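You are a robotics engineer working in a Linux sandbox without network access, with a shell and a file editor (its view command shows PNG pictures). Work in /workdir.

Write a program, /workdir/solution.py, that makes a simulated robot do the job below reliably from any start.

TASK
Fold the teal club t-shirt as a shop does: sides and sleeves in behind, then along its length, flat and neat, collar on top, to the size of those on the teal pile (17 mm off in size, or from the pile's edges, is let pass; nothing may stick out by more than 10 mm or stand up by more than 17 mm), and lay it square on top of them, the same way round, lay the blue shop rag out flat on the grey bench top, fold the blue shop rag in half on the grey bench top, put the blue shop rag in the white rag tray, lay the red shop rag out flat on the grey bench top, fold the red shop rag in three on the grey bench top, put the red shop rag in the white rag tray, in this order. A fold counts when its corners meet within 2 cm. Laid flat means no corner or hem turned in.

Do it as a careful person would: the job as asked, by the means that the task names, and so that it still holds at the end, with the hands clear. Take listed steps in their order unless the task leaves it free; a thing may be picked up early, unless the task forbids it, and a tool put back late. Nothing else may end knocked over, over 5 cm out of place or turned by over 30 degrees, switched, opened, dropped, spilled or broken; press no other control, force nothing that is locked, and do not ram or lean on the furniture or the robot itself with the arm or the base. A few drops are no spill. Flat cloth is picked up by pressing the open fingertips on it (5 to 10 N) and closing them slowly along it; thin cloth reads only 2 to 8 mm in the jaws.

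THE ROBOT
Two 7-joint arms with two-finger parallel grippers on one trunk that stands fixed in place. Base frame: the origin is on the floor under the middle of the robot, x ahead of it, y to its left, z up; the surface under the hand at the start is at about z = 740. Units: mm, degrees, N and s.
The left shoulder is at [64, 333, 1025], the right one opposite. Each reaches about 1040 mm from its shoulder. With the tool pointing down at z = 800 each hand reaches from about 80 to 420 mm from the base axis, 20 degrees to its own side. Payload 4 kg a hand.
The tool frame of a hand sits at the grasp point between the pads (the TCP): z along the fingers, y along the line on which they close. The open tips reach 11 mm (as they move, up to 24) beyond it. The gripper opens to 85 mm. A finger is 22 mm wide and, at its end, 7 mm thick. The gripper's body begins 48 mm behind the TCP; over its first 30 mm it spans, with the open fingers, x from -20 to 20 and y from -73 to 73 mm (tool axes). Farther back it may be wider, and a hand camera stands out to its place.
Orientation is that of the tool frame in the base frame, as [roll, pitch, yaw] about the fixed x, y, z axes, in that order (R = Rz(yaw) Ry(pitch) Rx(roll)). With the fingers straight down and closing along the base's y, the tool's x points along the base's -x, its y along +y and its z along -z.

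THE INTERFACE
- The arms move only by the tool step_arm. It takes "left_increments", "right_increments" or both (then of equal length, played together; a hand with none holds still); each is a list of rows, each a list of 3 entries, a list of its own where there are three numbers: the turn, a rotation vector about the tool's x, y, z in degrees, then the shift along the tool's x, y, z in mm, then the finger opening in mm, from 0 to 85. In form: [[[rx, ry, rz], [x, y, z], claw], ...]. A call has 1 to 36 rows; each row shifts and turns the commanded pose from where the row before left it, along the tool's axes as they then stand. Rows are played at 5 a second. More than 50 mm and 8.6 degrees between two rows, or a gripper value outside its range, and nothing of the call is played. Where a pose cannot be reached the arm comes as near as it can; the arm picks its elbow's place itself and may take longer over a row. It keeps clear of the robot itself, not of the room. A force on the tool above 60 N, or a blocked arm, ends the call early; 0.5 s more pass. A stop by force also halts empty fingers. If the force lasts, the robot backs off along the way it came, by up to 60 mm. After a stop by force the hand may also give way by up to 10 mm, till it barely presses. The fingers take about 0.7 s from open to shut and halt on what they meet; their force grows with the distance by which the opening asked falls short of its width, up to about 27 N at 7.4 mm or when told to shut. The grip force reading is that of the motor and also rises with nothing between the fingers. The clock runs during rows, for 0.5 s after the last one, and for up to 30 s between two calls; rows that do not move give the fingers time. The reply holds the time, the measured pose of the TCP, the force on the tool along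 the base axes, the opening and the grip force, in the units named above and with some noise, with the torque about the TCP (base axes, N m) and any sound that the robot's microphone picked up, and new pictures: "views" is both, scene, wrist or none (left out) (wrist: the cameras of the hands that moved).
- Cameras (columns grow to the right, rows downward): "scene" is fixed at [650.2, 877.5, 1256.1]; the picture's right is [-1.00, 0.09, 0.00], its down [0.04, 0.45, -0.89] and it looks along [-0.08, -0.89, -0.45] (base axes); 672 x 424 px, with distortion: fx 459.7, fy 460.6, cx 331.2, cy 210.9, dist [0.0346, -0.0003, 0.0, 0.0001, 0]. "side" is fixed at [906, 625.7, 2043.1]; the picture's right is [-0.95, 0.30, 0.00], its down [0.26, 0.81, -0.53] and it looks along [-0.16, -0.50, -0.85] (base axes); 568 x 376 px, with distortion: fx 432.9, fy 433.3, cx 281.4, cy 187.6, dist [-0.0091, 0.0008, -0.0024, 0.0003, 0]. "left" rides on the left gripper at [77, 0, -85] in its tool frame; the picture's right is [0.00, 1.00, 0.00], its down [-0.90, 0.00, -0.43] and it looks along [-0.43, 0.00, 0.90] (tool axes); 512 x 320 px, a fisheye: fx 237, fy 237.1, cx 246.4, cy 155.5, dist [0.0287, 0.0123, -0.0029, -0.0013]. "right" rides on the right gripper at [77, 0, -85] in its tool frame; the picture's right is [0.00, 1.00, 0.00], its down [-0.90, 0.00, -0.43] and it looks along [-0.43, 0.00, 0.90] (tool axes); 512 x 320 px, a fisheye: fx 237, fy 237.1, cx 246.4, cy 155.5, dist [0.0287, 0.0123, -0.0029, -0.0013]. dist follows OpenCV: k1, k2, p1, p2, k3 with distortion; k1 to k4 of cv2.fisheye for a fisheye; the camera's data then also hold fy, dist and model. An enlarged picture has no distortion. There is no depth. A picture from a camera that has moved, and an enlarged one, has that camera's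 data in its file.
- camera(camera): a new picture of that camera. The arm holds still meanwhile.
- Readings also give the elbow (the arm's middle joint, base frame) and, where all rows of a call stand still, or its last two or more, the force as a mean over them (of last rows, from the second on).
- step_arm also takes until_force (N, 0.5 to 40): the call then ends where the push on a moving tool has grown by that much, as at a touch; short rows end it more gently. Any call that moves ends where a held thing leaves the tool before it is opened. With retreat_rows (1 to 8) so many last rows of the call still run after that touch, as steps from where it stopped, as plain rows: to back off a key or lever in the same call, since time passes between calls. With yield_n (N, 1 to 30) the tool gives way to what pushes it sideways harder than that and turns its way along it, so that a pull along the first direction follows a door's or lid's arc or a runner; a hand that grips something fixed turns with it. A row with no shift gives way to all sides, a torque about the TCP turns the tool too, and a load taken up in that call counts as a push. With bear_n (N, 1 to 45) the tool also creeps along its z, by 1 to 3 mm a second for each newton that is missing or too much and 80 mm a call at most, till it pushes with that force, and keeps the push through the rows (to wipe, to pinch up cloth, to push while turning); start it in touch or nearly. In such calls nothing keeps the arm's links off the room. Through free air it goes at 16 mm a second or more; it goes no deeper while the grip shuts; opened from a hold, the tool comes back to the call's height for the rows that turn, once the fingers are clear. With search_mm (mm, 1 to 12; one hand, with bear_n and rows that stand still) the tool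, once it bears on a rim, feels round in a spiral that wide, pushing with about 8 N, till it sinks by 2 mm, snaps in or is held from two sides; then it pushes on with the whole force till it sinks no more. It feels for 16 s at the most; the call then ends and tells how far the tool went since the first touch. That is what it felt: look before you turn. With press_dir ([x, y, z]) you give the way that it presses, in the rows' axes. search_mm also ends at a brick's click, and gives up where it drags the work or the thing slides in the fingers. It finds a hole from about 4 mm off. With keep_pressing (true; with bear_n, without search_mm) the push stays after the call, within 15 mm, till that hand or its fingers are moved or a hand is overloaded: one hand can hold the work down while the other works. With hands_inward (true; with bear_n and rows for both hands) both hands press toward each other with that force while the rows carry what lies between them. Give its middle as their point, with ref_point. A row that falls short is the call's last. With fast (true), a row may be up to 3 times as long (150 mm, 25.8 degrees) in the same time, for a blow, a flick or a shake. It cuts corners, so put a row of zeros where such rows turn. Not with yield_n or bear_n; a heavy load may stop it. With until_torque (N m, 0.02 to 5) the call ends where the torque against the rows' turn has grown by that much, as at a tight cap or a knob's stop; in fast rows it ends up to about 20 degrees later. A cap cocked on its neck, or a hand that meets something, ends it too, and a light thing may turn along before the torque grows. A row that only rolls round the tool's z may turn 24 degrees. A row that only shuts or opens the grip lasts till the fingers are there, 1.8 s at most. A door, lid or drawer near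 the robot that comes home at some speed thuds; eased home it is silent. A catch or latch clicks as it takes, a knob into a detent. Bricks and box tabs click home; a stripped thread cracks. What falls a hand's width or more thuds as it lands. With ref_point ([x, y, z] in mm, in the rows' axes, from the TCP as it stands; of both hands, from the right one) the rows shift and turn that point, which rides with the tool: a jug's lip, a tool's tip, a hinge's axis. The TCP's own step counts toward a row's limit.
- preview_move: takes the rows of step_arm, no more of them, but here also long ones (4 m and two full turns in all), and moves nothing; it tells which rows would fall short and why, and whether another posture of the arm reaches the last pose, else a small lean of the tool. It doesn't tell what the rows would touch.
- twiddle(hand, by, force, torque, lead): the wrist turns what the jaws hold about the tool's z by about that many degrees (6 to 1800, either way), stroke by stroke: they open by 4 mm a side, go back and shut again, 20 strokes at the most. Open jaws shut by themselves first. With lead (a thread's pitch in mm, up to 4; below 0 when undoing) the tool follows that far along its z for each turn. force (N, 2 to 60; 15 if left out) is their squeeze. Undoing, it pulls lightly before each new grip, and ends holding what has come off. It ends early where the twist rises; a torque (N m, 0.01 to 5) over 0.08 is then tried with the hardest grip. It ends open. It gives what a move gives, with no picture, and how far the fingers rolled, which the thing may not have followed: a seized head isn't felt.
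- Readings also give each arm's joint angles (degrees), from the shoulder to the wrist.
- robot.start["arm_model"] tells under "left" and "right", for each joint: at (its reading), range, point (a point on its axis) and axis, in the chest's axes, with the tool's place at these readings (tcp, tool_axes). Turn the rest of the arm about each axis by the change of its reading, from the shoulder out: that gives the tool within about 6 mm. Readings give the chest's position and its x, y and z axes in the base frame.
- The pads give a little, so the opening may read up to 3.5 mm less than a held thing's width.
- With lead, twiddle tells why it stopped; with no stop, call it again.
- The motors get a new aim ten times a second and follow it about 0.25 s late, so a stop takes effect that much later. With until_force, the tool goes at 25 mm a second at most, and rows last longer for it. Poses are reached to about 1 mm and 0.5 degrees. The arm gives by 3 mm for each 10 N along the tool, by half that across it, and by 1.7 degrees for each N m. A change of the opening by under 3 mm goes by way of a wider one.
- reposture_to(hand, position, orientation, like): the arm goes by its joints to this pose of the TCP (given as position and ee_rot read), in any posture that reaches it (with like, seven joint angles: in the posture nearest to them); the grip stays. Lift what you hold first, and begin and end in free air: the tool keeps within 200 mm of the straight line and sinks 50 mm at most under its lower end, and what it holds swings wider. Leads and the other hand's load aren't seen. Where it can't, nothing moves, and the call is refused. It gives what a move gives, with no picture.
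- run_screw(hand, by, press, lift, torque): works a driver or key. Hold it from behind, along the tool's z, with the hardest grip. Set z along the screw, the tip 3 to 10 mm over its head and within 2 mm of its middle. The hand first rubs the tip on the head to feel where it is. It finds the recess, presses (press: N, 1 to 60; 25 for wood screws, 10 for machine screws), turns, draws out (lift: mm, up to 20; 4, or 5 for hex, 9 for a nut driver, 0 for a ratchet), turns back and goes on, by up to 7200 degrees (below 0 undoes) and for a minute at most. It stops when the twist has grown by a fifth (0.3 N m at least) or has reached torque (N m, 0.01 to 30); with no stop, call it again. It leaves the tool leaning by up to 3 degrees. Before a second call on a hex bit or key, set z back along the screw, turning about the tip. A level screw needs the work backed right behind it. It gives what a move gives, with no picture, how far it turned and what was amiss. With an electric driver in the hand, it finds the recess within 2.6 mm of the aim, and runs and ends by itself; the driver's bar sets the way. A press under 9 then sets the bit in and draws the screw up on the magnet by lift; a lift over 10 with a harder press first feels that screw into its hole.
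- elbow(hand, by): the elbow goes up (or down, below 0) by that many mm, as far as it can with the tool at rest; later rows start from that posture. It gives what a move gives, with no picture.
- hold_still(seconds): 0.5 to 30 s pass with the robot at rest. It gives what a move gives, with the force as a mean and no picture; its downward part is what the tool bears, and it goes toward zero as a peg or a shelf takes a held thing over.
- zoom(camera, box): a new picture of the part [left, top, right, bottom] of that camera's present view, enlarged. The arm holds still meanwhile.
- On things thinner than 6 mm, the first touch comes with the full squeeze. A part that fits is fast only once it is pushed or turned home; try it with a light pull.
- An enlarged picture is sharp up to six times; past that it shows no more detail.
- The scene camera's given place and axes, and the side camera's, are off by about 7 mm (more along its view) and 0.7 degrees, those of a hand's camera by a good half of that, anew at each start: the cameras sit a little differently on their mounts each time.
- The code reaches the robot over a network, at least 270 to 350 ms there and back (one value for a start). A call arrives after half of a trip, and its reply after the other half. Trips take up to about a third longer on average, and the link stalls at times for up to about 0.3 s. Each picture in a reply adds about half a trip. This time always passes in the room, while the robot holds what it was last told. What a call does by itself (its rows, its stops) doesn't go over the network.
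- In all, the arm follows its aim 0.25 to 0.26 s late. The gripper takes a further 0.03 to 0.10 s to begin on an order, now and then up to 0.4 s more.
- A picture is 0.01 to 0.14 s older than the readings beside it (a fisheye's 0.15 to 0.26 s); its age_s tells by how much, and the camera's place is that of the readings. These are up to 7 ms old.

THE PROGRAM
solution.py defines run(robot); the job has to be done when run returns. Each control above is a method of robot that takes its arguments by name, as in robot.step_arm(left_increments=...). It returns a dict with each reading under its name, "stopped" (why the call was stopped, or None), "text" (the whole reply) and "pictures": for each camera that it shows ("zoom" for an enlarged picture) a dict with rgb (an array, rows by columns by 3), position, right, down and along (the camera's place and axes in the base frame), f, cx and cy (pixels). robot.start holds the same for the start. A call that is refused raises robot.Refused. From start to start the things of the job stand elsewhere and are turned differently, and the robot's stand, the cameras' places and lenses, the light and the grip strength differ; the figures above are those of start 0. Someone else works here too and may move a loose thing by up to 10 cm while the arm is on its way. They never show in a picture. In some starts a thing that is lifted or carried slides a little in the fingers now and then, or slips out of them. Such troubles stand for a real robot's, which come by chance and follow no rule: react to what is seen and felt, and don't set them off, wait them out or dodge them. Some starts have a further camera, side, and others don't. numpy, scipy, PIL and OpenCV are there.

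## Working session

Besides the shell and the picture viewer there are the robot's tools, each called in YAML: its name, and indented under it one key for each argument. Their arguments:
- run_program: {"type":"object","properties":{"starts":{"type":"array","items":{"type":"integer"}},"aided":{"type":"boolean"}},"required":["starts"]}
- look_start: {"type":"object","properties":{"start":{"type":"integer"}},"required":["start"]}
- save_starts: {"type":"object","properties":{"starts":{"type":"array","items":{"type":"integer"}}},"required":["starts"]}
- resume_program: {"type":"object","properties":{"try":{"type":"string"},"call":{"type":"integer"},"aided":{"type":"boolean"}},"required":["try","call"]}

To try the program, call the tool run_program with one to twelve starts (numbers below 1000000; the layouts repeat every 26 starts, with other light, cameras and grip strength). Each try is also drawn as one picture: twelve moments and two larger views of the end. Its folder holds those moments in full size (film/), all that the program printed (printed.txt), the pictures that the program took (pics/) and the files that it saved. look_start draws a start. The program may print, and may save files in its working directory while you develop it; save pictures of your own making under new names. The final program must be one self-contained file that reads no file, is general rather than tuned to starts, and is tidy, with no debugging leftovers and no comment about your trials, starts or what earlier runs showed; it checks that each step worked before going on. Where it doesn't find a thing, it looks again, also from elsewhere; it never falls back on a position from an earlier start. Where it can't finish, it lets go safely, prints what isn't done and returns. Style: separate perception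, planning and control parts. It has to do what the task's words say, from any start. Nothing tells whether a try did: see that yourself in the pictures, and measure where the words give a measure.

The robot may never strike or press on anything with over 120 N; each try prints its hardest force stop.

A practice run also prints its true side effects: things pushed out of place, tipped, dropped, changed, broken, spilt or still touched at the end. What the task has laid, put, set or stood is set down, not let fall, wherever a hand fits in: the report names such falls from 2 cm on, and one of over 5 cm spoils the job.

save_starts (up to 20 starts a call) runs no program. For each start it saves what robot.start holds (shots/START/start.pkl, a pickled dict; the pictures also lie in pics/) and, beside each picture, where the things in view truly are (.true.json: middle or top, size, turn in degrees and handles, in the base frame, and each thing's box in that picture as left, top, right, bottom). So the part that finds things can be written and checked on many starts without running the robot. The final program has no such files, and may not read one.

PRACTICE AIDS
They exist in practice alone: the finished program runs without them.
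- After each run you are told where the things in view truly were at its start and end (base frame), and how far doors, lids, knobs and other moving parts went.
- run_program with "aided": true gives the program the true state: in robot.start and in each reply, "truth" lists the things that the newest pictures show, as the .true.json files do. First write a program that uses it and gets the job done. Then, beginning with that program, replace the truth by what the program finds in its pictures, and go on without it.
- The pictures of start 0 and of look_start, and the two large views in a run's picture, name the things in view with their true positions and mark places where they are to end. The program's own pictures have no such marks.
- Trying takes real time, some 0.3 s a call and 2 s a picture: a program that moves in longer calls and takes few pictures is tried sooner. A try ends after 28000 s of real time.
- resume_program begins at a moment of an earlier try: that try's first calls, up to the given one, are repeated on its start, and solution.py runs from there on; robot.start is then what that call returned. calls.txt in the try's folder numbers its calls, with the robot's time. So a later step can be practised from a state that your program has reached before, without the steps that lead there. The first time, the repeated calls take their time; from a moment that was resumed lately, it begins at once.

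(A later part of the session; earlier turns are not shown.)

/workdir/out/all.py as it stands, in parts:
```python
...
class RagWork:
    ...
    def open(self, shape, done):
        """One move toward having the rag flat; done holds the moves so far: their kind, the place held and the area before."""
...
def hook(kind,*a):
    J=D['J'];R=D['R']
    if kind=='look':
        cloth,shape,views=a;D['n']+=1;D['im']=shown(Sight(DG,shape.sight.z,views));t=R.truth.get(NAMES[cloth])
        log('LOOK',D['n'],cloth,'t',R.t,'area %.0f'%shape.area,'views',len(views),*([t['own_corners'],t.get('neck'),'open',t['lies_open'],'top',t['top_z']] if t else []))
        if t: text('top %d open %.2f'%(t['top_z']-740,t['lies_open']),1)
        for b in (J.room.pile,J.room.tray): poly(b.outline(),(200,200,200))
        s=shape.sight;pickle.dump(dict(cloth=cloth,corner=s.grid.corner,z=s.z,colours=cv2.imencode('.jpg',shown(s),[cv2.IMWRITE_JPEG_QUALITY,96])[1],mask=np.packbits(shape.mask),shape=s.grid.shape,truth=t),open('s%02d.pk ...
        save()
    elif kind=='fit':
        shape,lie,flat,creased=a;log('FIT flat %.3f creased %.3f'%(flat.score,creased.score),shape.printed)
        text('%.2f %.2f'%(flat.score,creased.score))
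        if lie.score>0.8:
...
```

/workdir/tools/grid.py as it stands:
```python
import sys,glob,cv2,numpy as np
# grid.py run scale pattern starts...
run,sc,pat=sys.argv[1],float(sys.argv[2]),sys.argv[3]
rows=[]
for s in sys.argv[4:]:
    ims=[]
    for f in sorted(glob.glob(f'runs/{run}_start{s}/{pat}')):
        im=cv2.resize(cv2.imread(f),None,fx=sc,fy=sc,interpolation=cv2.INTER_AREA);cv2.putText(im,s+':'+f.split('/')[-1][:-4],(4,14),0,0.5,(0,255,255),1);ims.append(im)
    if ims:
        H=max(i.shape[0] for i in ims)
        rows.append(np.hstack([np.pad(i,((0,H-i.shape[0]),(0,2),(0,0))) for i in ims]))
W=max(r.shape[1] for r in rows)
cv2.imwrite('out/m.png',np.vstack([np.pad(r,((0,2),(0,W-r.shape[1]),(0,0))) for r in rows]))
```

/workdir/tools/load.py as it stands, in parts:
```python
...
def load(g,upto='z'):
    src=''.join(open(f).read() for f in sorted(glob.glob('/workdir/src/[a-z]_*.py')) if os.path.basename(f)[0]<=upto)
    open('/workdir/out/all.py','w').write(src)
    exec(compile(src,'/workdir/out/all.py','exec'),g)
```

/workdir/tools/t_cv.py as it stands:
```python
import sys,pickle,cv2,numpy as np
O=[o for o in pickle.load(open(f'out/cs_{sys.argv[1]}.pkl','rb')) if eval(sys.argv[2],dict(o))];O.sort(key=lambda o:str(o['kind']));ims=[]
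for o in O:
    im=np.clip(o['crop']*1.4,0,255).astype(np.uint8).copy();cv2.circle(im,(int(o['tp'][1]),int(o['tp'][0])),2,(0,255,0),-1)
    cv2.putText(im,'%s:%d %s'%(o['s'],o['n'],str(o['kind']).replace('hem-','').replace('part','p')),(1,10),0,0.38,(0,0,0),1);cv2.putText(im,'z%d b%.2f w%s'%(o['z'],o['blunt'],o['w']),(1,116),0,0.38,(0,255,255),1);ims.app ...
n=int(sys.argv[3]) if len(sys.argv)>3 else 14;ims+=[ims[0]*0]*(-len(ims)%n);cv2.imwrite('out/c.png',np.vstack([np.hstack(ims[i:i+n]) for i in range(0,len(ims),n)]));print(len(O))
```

View /workdir/out/c.png

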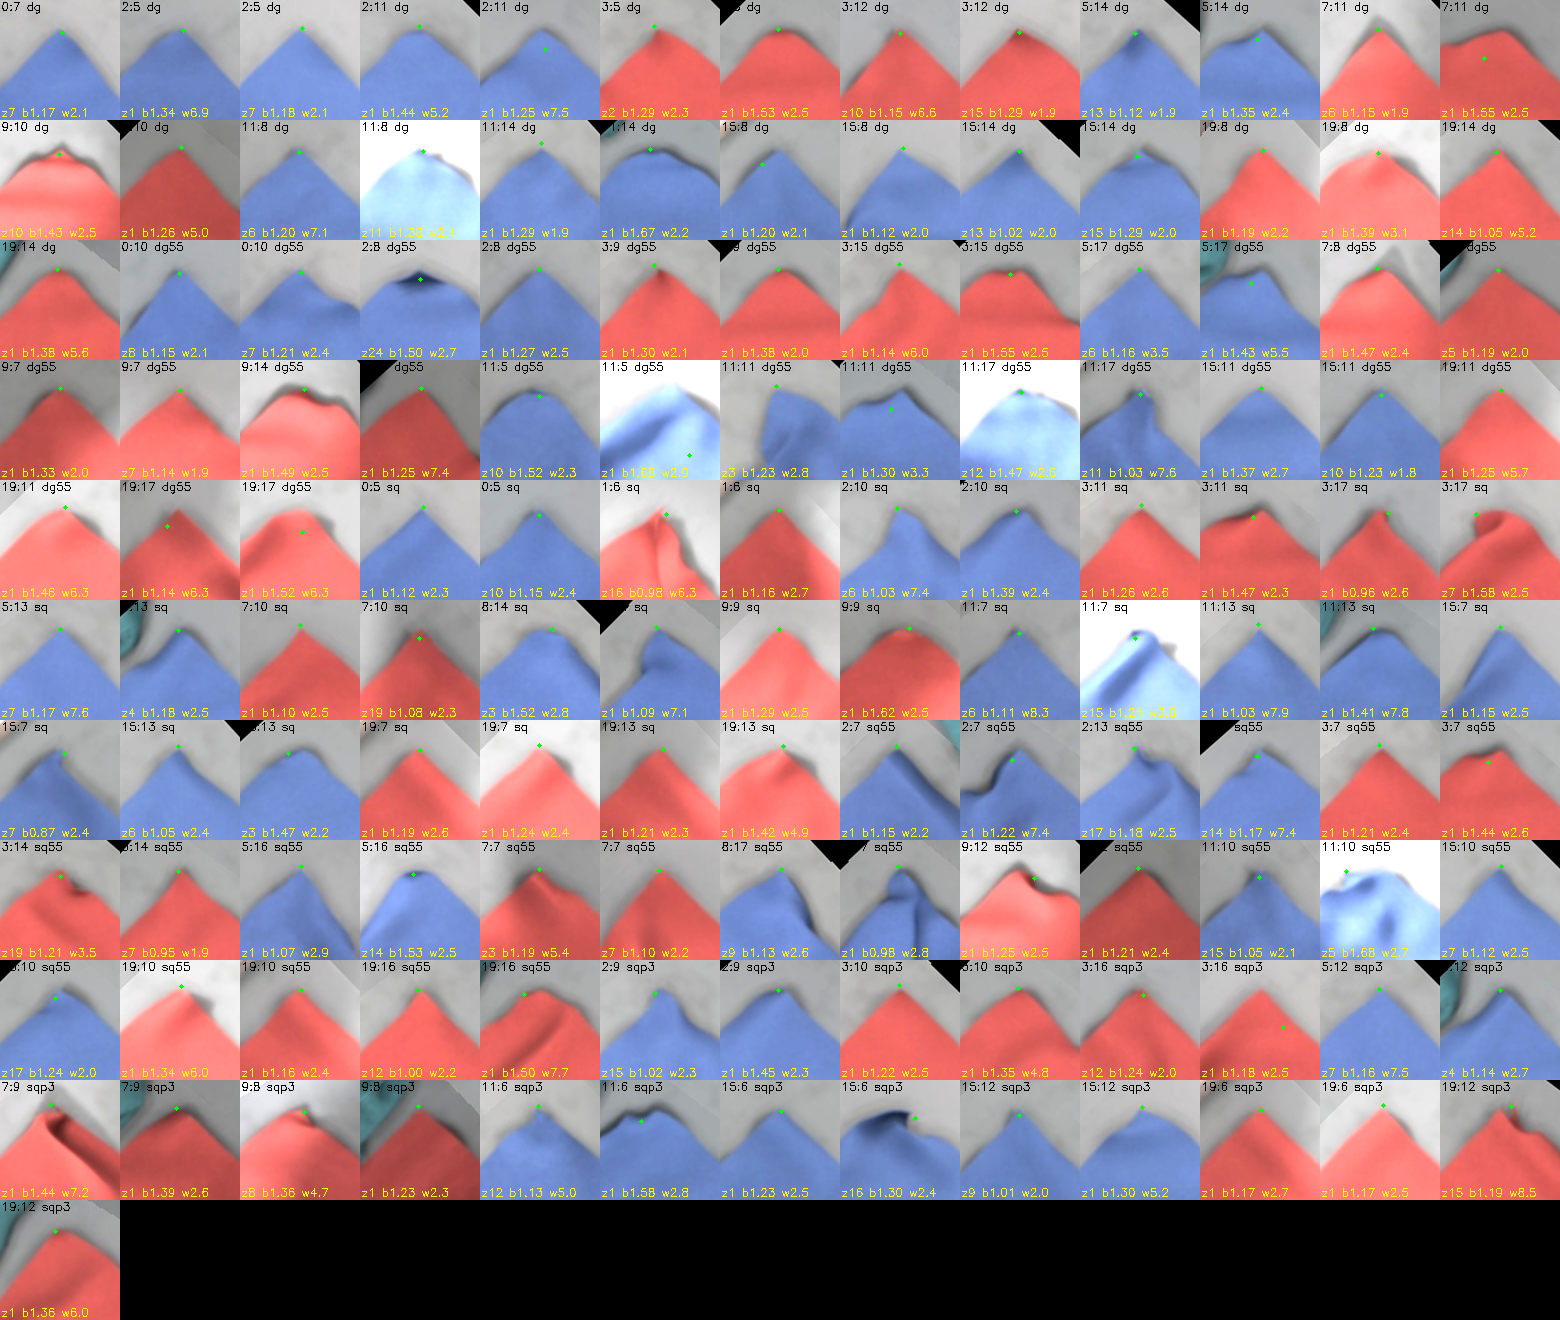

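```bash
cd /workdir; python3 tools/t_cv.py 021 "not lead and ok and 'hem-al'!=kind and (blunt>1.3 or inset>4 or z>6)" 13; python3 - <<'E'
import pickle,glob,numpy as np,collections
O=pickle.load(open('/workdir/out/cs_021.pkl','rb'))
for k in sorted(set(str(o['kind']) for o in O)):
    for lead in (True,False):
        S=[o for o in O if str(o['kind'])==k and o['lead']==lead and o['ok']]
        if S: print(k,lead,len(S),'blunt>1.35 %d'%sum(o['blunt']>1.35 for o in S),'inset>6 %d'%sum(o['inset']>6 for o in S),'z>10 %d'%sum(o['z']>10 for o in S),'open %.3f'%np.median([o['open'] for o in S]))
for s in (0,2,3,9,15,19):
    r=[]
    for f in sorted(glob.glob(f'/workdir/runs/021_start{s}/s*.pkl')):
        d=pickle.load(open(f,'rb'));t=d['truth']
        if t['lies_open']>0.85: r.append('%s:%d/%.2f'%(f[-6:-4],t['top_z']-740,t['lies_open']))
    print(s,*r)
E
```

```text
92
hem-al True 32 blunt>1.35 3 inset>6 3 z>10 4 open 0.940
hem-al False 32 blunt>1.35 16 inset>6 5 z>10 8 open 0.940
hem-dg True 27 blunt>1.35 9 inset>6 2 z>10 6 open 0.990
hem-dg False 29 blunt>1.35 7 inset>6 3 z>10 9 open 0.990
hem-dg55 True 28 blunt>1.35 12 inset>6 4 z>10 3 open 0.980
hem-dg55 False 28 blunt>1.35 9 inset>6 2 z>10 10 open 0.980
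hem-sq True 30 blunt>1.35 8 inset>6 0 z>10 3 open 0.990
hem-sq False 30 blunt>1.35 8 inset>6 2 z>10 9 open 0.990
hem-sq55 True 24 blunt>1.35 4 inset>6 0 z>10 7 open 0.970
hem-sq55 False 24 blunt>1.35 5 inset>6 1 z>10 4 open 0.970
hem-sqp3 True 22 blunt>1.35 7 inset>6 1 z>10 5 open 0.990
hem-sqp3 False 22 blunt>1.35 6 inset>6 1 z>10 4 open 0.990
part-dg True 2 blunt>1.35 1 inset>6 1 z>10 2 open 0.980
part-dg False 2 blunt>1.35 1 inset>6 0 z>10 0 open 0.980
part-dg55 True 6 blunt>1.35 3 inset>6 2 z>10 4 open 0.990
part-dg55 False 6 blunt>1.35 2 inset>6 0 z>10 1 open 0.990
part-sq True 2 blunt>1.35 1 inset>6 1 z>10 0 open 0.980
part-sq False 2 blunt>1.35 1 inset>6 0 z>10 0 open 0.980
part-sq55 True 10 blunt>1.35 4 inset>6 1 z>10 4 open 0.990
part-sq55 False 10 blunt>1.35 2 inset>6 1 z>10 2 open 0.990
part-sqp3 True 8 blunt>1.35 4 inset>6 1 z>10 3 open 0.970
part-sqp3 False 8 blunt>1.35 2 inset>6 1 z>10 1 open 0.970
0 05:16/0.99 06:16/0.98 07:16/0.98 08:20/0.91 09:21/1.00 10:19/0.98 17:15/0.96
2 05:22/1.00 06:23/0.95 07:21/0.97 08:24/1.00 09:22/0.99 10:22/0.99 11:19/0.98 12:22/0.86 13:18/0.97
3 05:12/1.00 06:25/0.92 07:17/1.00 08:12/0.99 09:14/0.98 10:13/1.00 11:17/0.98 12:15/1.00 13:25/0.94 14:19/0.97 15:18/0.97 16:19/0.93 17:18/0.92
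9 07:14/1.00 08:15/1.00 09:13/1.00 10:12/1.00 11:12/0.99 12:15/0.98 13:11/0.99 14:15/0.98 15:15/0.95 16:14/0.98
15 06:23/0.96 07:18/0.94 08:16/0.95 09:24/0.91 10:17/1.00 11:13/0.99 12:13/0.99 13:13/1.00 14:16/0.99 15:16/0.95 16:19/1.00 17:17/0.98
19 06:13/0.99 07:11/1.00 08:17/1.00 09:12/0.98 10:13/1.00 11:13/1.00 12:23/0.93 13:16/0.99 14:14/0.93 15:18/0.90 16:14/0.92 17:17/0.94
```

View /workdir/out/c.png

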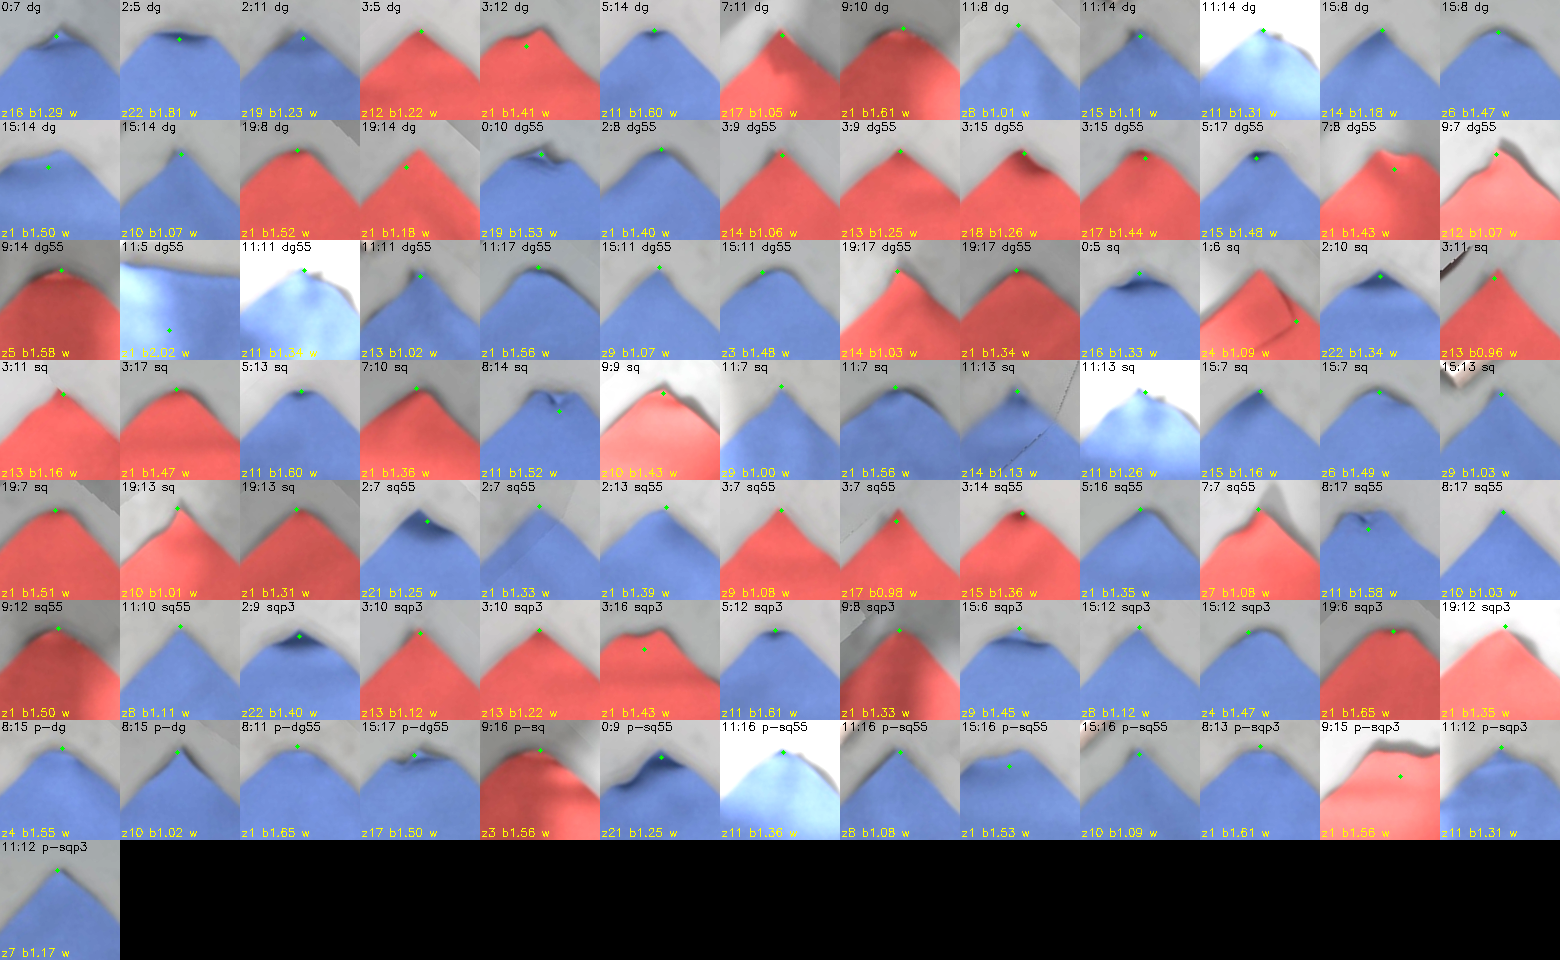

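```bash
cd /workdir; python3 - <<'E'
import sys,glob,pickle,cv2,numpy as np
R=[]
for s in (0,5,8,11,15,3,7,19):
    F=sorted(glob.glob(f'runs/021_start{s}/s*.pkl'));n=3 if s in(8,3) else 4;ims=[]
    for f in F[-n:]:
        d=pickle.load(open(f,'rb'));im=np.clip(cv2.imdecode(d['colours'],1)*1.25,0,255).astype(np.uint8).copy();T=np.array(d['truth']['own_corners'])
        for t in T: cv2.circle(im,tuple(int(v) for v in (d['corner']-t[:2])[::-1]),4,(0,255,0),-1)
        im=im[45:-45,45:-45].copy();cv2.putText(im,'%d:%s h%d'%(s,f[-6:-4],d['truth']['top_z']-740),(2,12),0,0.45,(0,255,255),1);ims.append(im if f!=F[-n] else cv2.resize(im,None,fx=.6,fy=.6))
    H=max(i.shape[0] for i in ims);R.append(np.hstack([np.pad(i,((0,H-i.shape[0]),(0,2),(0,0))) for i in ims]))
W=max(r.shape[1] for r in R);cv2.imwrite('out/c.png',np.vstack([np.pad(r,((0,2),(0,W-r.shape[1]),(0,0))) for r in R]))
E
for s in 0 5 8 11 15 3 7 19; do echo "== $s"; grep VAR runs/021_start$s/log.txt; sed -n '/PLAN fold/,$p' runs/021_start$s/log.txt | grep -E "PINCHED|LAID|BOX|TROUBLE|AGAIN" | tr '\n' ';'; echo; done
```

```text
== 0
VAR blue {} {'carry': 'ends', 'uforth': 0, 'toff': 0}
PINCHED 2.3 2.0;LAID 2.3 2.0;BOX [402.2   2.1] -172.6 [134.5 274.5];PINCHED 7.0 3.5;LAID 7.3 2.0;BOX [473.2  21.1] 178.5 [132.  274.9];PINCHED 3.1 2.5;LAID 3.1 2.5;BOX [ 338.7 -426.2] -173.1 [129.7 259.8];
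== 5
VAR blue {'cw': 36, 'cd': 24, 'dip': 3, 'cslide': 1, 'uback': 28} {'carry': 'ends', 'dip': 6, 'uforth': 0, 'toff': 0}
PINCHED 2.5 2.2;LAID 2.5 2.2;BOX [445.9  18.1] 174.3 [136.6 272.6];PINCHED 7.0 7.3;LAID 2.1 2.0;BOX [475.7  23.3] -177.4 [136.3 273.9];PINCHED 5.6 5.0;LAID 2.1 2.1;BOX [ 309.1 -413.2] -175.3 [133.5 271.8];
== 8
VAR blue {'carry': 'ends', 'dip': 5, 'uforth': 0, 'toff': -25} {'dip': 3, 'cslide': 1}
PINCHED 6.6 2.2;LAID 2.2 2.2;BOX [462.1 117.8] -176.6 [154.1 273.5];PINCHED 2.7 2.7;LAID 2.7 2.5;BOX [480.   23.9] 179.7 [146.  259.6];TROUBLE the hands cannot put the blue rag in the tray;
== 11
VAR blue {'cs': 110, 'dip': 2, 'cslide': 0.5} {'carry': 'ends', 'dip': 3, 'uforth': 0, 'toff': 0}
PINCHED 2.3 2.4;LAID 2.3 2.4;BOX [443.9  37.6] -178.7 [135.5 276.3];PINCHED 2.8 2.8;LAID 2.6 2.4;BOX [484.6  25.9] -178.3 [133.3 282.7];PINCHED 8.4 3.0;LAID 2.5 3.0;BOX [ 326.6 -306.3] -173.3 [134.8 274.4];
== 15
VAR blue {'carry': 'ends', 'cw': 40, 'cd': 28, 'dip': 2, 'uback': 30, 'uforth': 0, 'toff': 0} {'cs': 110, 'uback': 30}
PINCHED 2.2 2.4;LAID 2.2 2.4;BOX [421.8  71.3] 176.6 [137.2 276.5];PINCHED 2.3 4.8;LAID 2.3 2.5;BOX [486.5  27.1] -177.4 [121.2 265.7];PINCHED 4.8 2.9;LAID 2.6 2.9;BOX [ 341.4 -270.8] -177.7 [131.2 268.8];
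== 3
VAR red {'carry': 'ends', 'dip': 3, 'uforth': 0, 'toff': 0} {}
PINCHED 2.2 2.3;LAID 2.2 2.3;BOX [416.3  23.5] -171.1 [106.7 276. ];PINCHED 3.7 2.7;LAID 3.7 2.3;BOX [482.1  24.4] -173.1 [106.1 265.9];TROUBLE the hands cannot put the red rag in the tray;
== 7
VAR red {'cw': 36, 'cd': 24, 'dip': 3, 'cslide': 1, 'uback': 28} {'carry': 'ends', 'dip': 6, 'uforth': 0, 'toff': 0}
PINCHED 1.9 2.5;LAID 1.9 2.5;BOX [464.6  28.6] -179.5 [130.3 271.4];PINCHED 2.1 3.2;LAID 2.1 1.5;BOX [468.5  26. ] 177.0 [149. 262.];PINCHED 2.4 2.2;LAID 1.8 1.6;BOX [ 319.  -346.9] 174.2 [129.3 266. ];
== 19
VAR red {'carry': 'ends', 'cw': 40, 'cd': 28, 'dip': 2, 'uback': 30, 'uforth': 0, 'toff': 0} {'cs': 110, 'uback': 30}
PINCHED 5.8 2.3;LAID 2.4 2.3;BOX [409.5 141.8] 177.6 [128.6 276.6];PINCHED 2.9 7.7;LAID 2.3 2.7;BOX [491.6  11.6] -179.0 [111.9 280.6];PINCHED 4.5 8.7;LAID 2.6 2.2;BOX [ 357.4 -201.1] 175.0 [138.  280.9];
```

View /workdir/out/c.png

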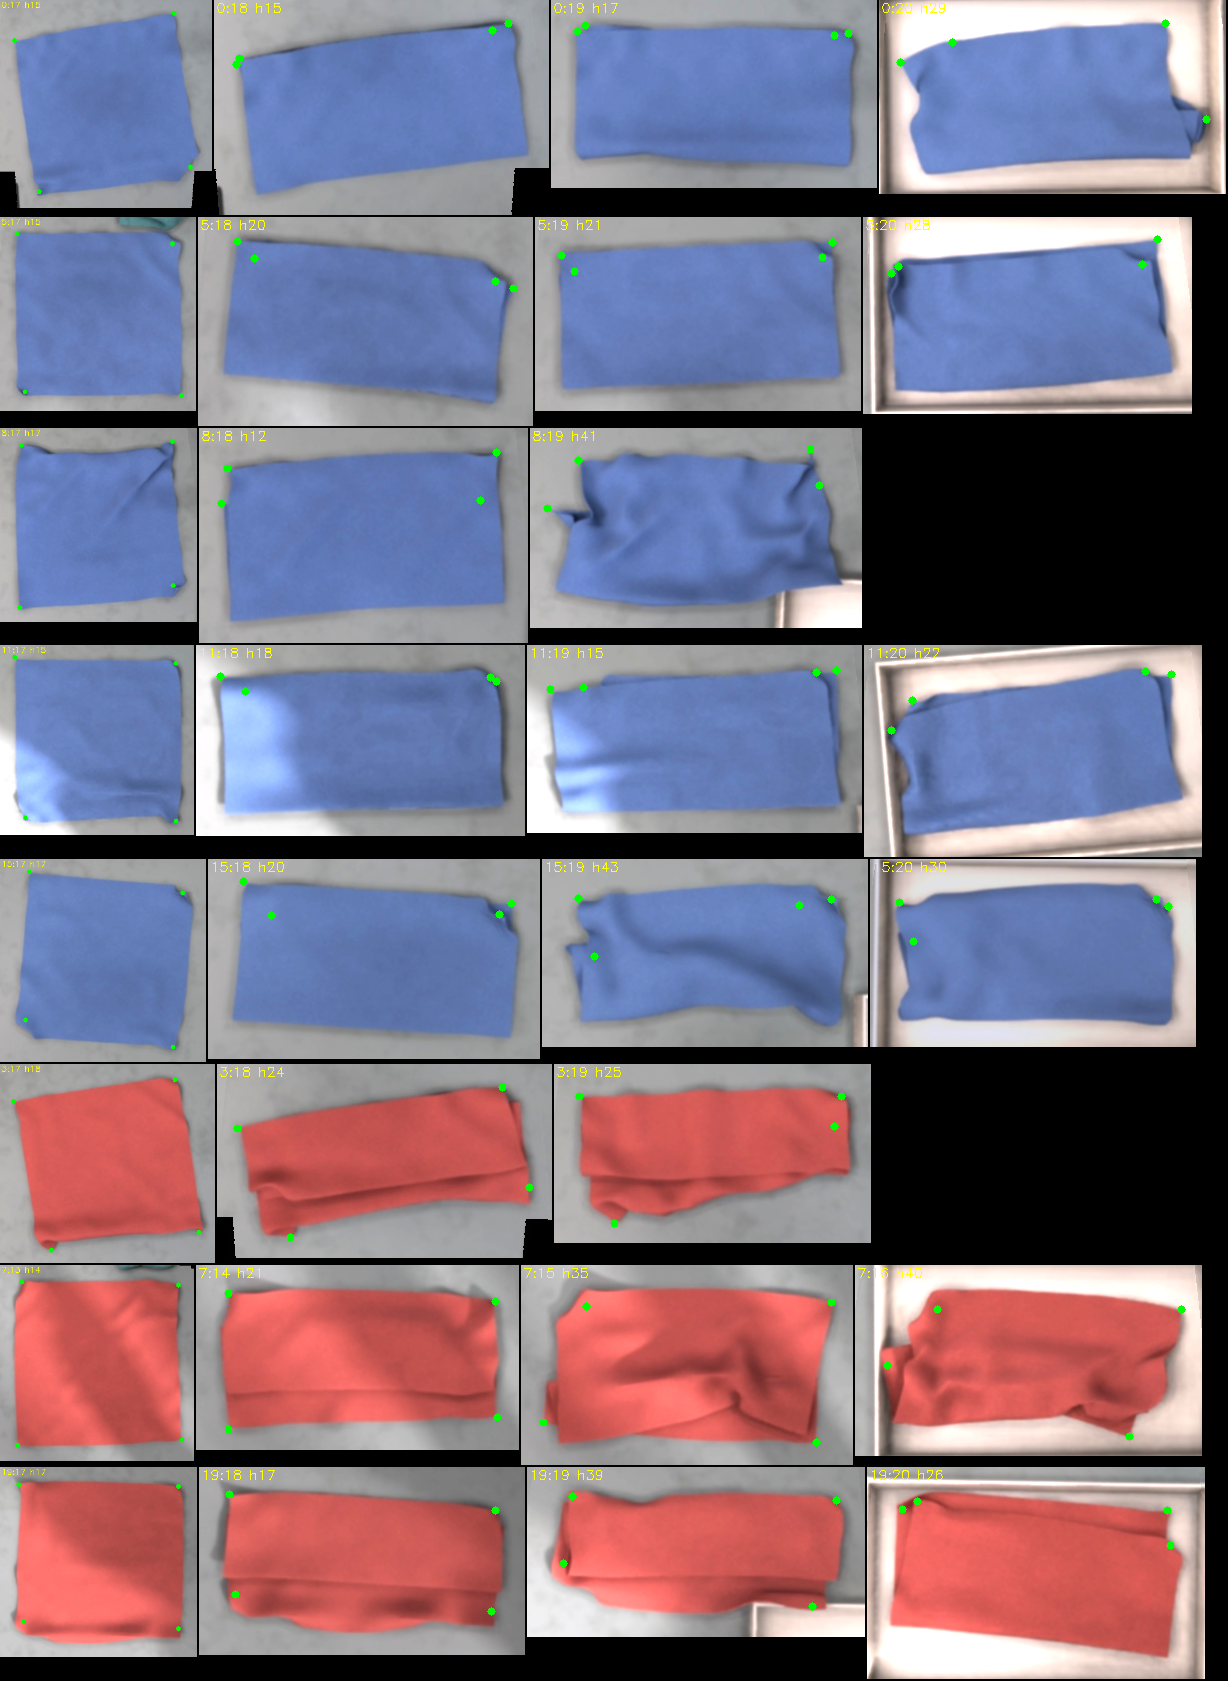

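```bash
cd /workdir; for s in 1 2 14; do echo "== $s"; grep -B7 -A3 TROUBLE runs/021_start$s/log.txt | tail -14 | cut -c1-420; done; echo; grep -B1 -A4 "KIND" runs/021_start8/log.txt | grep -A12 "LOOK 14\|#13[0-9]" | cut -c1-260 | head -30
```

```text
== 1
  #60 step_arm 13  t 195.9 l [ 429   44 1133] F[-0.2  0.7  0. ] w85.3 g0.1 r [ 390 -379 1079] F[ 0.2 -0.6  0. ] w84.8 g0.1
  #61 camera left  t 
--
FLAWS [[390.0, 141.0], [651.0, 122.0], [664.0, -89.0], [400.0, -108.0]] [249.1 262.  211.2 264.4] [np.float64(1.15), np.float64(1.18), np.float64(1.32), np.float64(1.28)]
FLAT False
KIND hem dg
PLAN lay_out #64 l [ 400. -108.] [139.   0.   0.] -> [420. 161.] [45.  0.  0.] r [664. -89.] [231.  -0.   0.] -> [420. -81.] [137.   0.  25.]
KIND hem dg
PLAN lay_out #64 l [391. 142.] [213.   0.  -0.] -> [420. 152.] [211.   0.   0.] r [ 400. -108.] [139.   0.   0.] -> [420. -72.] [137.   0.   0.]
  #65 step_arm 12  t 206.2 l [401 126 780] F[ 1.1  0.2 -1.3] w44.1 g0.1 r [411 -97 781] F[0.2 0.6 0.3] w44.9 g0.1 stopped in row 12 (right hand): the force on the tool passed its limit at 60 N (the readings are from after the stop); the commanded pose is now the m
TROUBLE stopped in row 12 (right hand): the force on the tool passed its limit at 60 N (the readings are from after the stop); the commanded pose is now the measured one
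  #66 step_arm 12  t 209.5 l [ 444   22 1134] F[ 0.4  0.3 -0.7] w84.6 g0.1 r [ 390 -380 1080] F[0.5 0.4 0.2] w84.6 g0.1
  #67 camera left  t 
  #68 zoom left  t 
== 2
FLAT False
KIND hem dg55
PLAN lay_out #131 l [405. 134.] [229.   0.  -0.] -> [420. 144.] [226.   0.   0.] r [ 417. -136.] [141.   0.   0.] -> [ 420. -104.] [139.   0.   0.]
  #132 step_arm 20  t 400.7 l [416 125 770] F[ 0.  -0.4  1.1] w44.5 g0.1 r [ 427 -126  768] F[-1.3  0.4  0.2] w44.7 g0.1
  #133 step_arm 11 {'bear_n': 7} t 409.9 l [418 121 765] F[ 0.6 -2.6  6.1] w2.6 g18.5 r [ 430 -121  766] F[1.6 5.1 8.1] w5.9 g4.9
PINCHED 2.6 5.9
  #134 step_arm 14  t 413.7 l [ 734  143 1028] F[-0.2 -0.6 -1. ] w2.6 g17.4 r [ 739 -107 1026] F[-0.4  1.2 -0.2] w2.0 g28.0
TROUBLE an arm fell short
  #135 step_arm 6  t 415.8 l [742 132 808] F[ -0.6 -12.2   8.3] w2.6 g18.2
  #136 step_arm 4  t 417.7 r [754 -99 886] F[ 0.5  3.1 -2. ] w2.0 g27.7
  #137 step_arm 4  t 419.9 l [743 146 846] F[ 0.8 -0.6 -0.7] w34.4 g0.1 r [ 756 -102  934] F[0.3 0.4 0.1] w34.2 g0.0
== 14
  #24 reposture_to 0  t 57.2 l [ 390  401 1080] F[0.3 0.  0.3] w85.2 g0.0
  #25 reposture_to 0  t 60.9 r [ 692 -397  890] F[-0.4  0.  -0.2] w85.2 g0.1
  #26 step_arm 4  t 62.7 l [ 390  399 1080] F[-0.4  0.3  0.1] w85.2 g0.1 r [ 692 -397  768] F[ 0.3 -0.4  0.1] w44.4 g0.2
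  #27 step_arm 11 {'bear_n': 7} t 71.5 r [ 695 -398  767] F[ 0.3 -0.9  8.6] w7.7 g5.0
PINCHED 7.7
  #28 step_arm 36  t 77.8 r [ 417  332 1155] F[ 3.9 -5.7 -0.5] w1.5 g33.6 right hand out of reach, approached as far as the arm can: row 27 (row 27: the arm would meet the other arm; short by 15.0 mm and 1.0 degrees)
  #29 step_arm 9  t 80.7 r [568 194 951] F[-0.6  0.9  0.1] w1.5 g33.7
TROUBLE an arm fell short
  #30 step_arm 4  t 82.5 r [569 197 798] F[0.4 0.9 0.4] w1.5 g33.6
  #31 step_arm 4  t 84.6 r [569 198 843] F[-0.7 -0.8 -0.3] w33.8 g0.1
  #32 step_arm 16  t 88.9 l [ 390  400 1080] F[-0.6 -0.1 -0.5] w85.2 g0.1 r [ 560 -360 1043] F[ 0.  -1.4  0.3] w85.1 g0.0

  #130 step_arm 11 {'bear_n': 7} t 410.8 l [422 250 766] F[-0.5 -3.   7.6] w2.2 g17.7 r [418  30 766] F[0.8 1.7 6.6] w2.2 g13.7
PINCHED 2.2 2.2
--
FLAT False
KIND hem al
PLAN lay_out #138 l [653. 183.] [178.  -0.   0.] -> [640. 205.] [182.   0.   0.] r [643.  13.] [178.  -0.   0.] -> [640.  35.] [182.   0.   0.]
  #139 step_arm 15  t 434.5 l [641 205 771] F[ 0.8  0.3 -0.7] w39.7 g0.0 r [632  -8 771] F[-0.2  0.1 -0.6] w40.2 g0.1
  #140 step_arm 11 {'bear_n': 7} t 437.6 l [642 187 766] F[0.8 2.4 6.7] w2.7 g20.9 r [634  12 765] F[-0.9 -2.   7.6] w0.2 g13.2
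AGAIN [('right', 0.2)]
--
FLAT False
KIND hem sq55
PLAN lay_out #151 l [631. 260.] [185.   0.  -0.] -> [420. 240.] [271.   0.   0.] r [392. 242.] [185.   0.  -0.] -> [420.   0.] [271.   0.  25.]
KIND hem sq55
PLAN lay_out #151 l [648. 247.] [94. -0.  0.] -> [640. 238.] [90.  0.  0.] r [665.  11.] [274.   0.  -0.] -> [640.   2.] [270.   0.   0.]
  #152 step_arm 16  t 468.2 l [638 248 771] F[-0.3  0.5 -0.1] w44.8 g0.0 r [653  11 770] F[-0.1  0.5 -1. ] w44.6 g0.1
  #153 step_arm 11 {'bear_n': 7} t 472.0 l [639 248 765] F[-0.2  0.1  7.8] w2.6 g21.2 r [654  13 766] F[-1.9 -0.5  7.1] w2.8 g20.5
PINCHED 2.6 2.8
```

```bash
cd /workdir; python3 - <<'E'
import pickle,numpy as np
for s,a in ((7,13),(19,17),(3,17)):
    for n in (a,a+1): print(s,n,pickle.load(open(f'runs/021_start{s}/s{n:02d}.pkl','rb'))['truth']['own_corners'])
E
grep -h "PLAN fold" -A1 runs/021_start{7,19,3}/log.txt | cut -c1-200; grep "PLAN" runs/021_start9/log.txt | cut -c1-200 | tail -12; python3 tools/grid.py 021 0.3 'o1[0-6].jpg' 9
```

```text
7 13 [[411.0, 163.0, 741.0], [420.0, -111.0, 741.0], [678.0, -105.0, 741.0], [683.0, 156.0, 741.0]]
7 14 [[391.0, 160.0, 742.0], [403.0, -109.0, 741.0], [519.0, -107.0, 741.0], [527.0, 160.0, 741.0]]
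19 17 [[637.0, 278.0, 754.0], [410.0, 270.0, 741.0], [397.0, 12.0, 741.0], [634.0, 12.0, 741.0]]
19 18 [[477.0, 276.0, 754.0], [377.0, 270.0, 741.0], [360.0, 14.0, 741.0], [461.0, 10.0, 741.0]]
3 17 [[607.0, 194.0, 741.0], [643.0, -75.0, 741.0], [389.0, -115.0, 741.0], [359.0, 131.0, 747.0]]
3 18 [[443.0, 172.0, 741.0], [484.0, -93.0, 741.0], [384.0, -120.0, 741.0], [334.0, 119.0, 743.0]]
PLAN fold the red rag #132 l [590. 154.] [91. -0.  0.] -> [458. 151.] [91. 30.  1.] r [596. -88.] [271.   0.  -0.] -> [464. -91.] [271.  30.  26.]
  #133 step_arm 16  t 379.7 l [588 152 771] F[-0.9  0.4  0.1] w42.4 g0.1 r [593 -90 767] F[-0.4 -0.2 -0.4] w42.3 g0.1
--
PLAN fold the red rag #170 l [554. 265.] [89.  0.  0.] -> [426. 266.] [89. 18.  2.] r [551.  17.] [269.  -0.   0.] -> [424.  18.] [269.  30.  -0.]
  #171 step_arm 22  t 528.6 l [552 263 768] F[-0.7  0.2 -0.4] w42.2 g0.1 r [552  18 771] F[1.1 1.  0. ] w42.6 g0.0
--
PLAN fold the red rag #171 l [531. 165.] [98. -0.  0.] -> [408. 148.] [98. 30.  4.] r [564. -82.] [278.   0.  -0.] -> [441. -99.] [278.  25.  26.]
  #172 step_arm 15  t 515.6 l [531 164 768] F[-0.6  0.1 -0.7] w41.8 g0.1 r [564 -82 769] F[ 0.1  0.3 -0.6] w41.4 g0.1
PLAN lay_out #56 l [ 361. -101.] [140.   0.   0.] -> [400. 144.] [46.  0.  0.] r [630. -83.] [228.  -0.   0.] -> [ 400. -104.] [134.   0.  25.]
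PLAN lay_out #66 l [633. 167.] [94. -0.  0.] -> [620. 141.] [90.  0.  0.] r [647. -75.] [274.   0.  -0.] -> [ 620. -101.] [270.   0.   0.]
PLAN lay_out #81 l [394. 124.] [94.  0.  0.] -> [400. 142.] [91.  0.  0.] r [ 409. -119.] [274.   0.   0.] -> [ 400. -102.] [271.   0.   0.]
PLAN lay_out #91 l [622. 150.] [137.  -0.   0.] -> [620. 141.] [136.   0.   0.] r [ 629. -115.] [226.  -0.   0.] -> [ 620. -101.] [225.   0.   0.]
PLAN lay_out #101 l [655. 105.] [180.  -0.  -0.] -> [620. 104.] [180.   0.   0.] r [655. -63.] [180.  -0.  -0.] -> [620. -64.] [180.   0.   0.]
PLAN lay_out #114 l [643. 135.] [87.  0.  0.] -> [620. 139.] [89.  0.  0.] r [ 633. -103.] [267.  -0.   0.] -> [620. -99.] [269.   0.   0.]
PLAN lay_out #124 l [389. 159.] [224.   0.  -0.] -> [400. 141.] [223.   0.   0.] r [ 395. -107.] [138.   0.   0.] -> [ 400. -101.] [137.   0.   0.]
PLAN lay_out #131 l [623. 166.] [140.  -0.   0.] -> [620. 142.] [140.   0.   0.] r [ 624. -102.] [220.  -0.   0.] -> [ 620. -102.] [220.   0.   0.]
PLAN lay_out #144 l [391. 144.] [272.   0.   0.] -> [400. 129.] [269.   0.   0.] r [404. -74.] [272.   0.   0.] -> [400. -89.] [269.   0.   0.]
PLAN lay_out #157 r [ 613. -118.] [184.  -0.   0.] -> [400. -84.] [88.  0.  0.] l [ 406. -137.] [184.  -0.   0.] -> [400. 124.] [ 88.   0. -25.]
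PLAN lay_out #157 r [ 628. -101.] [272.   0.  -0.] -> [620. -82.] [266.   0.   0.] l [609. 103.] [272.   0.  -0.] -> [620. 122.] [266.   0.   0.]
PLAN lay_out #167 l [393.  59.] [268.   0.  -0.] -> [640. 162.] [210.   0.   0.] r [656. -98.] [225.  -0.   0.] -> [ 640. -122.] [166.   0.   0.]
```

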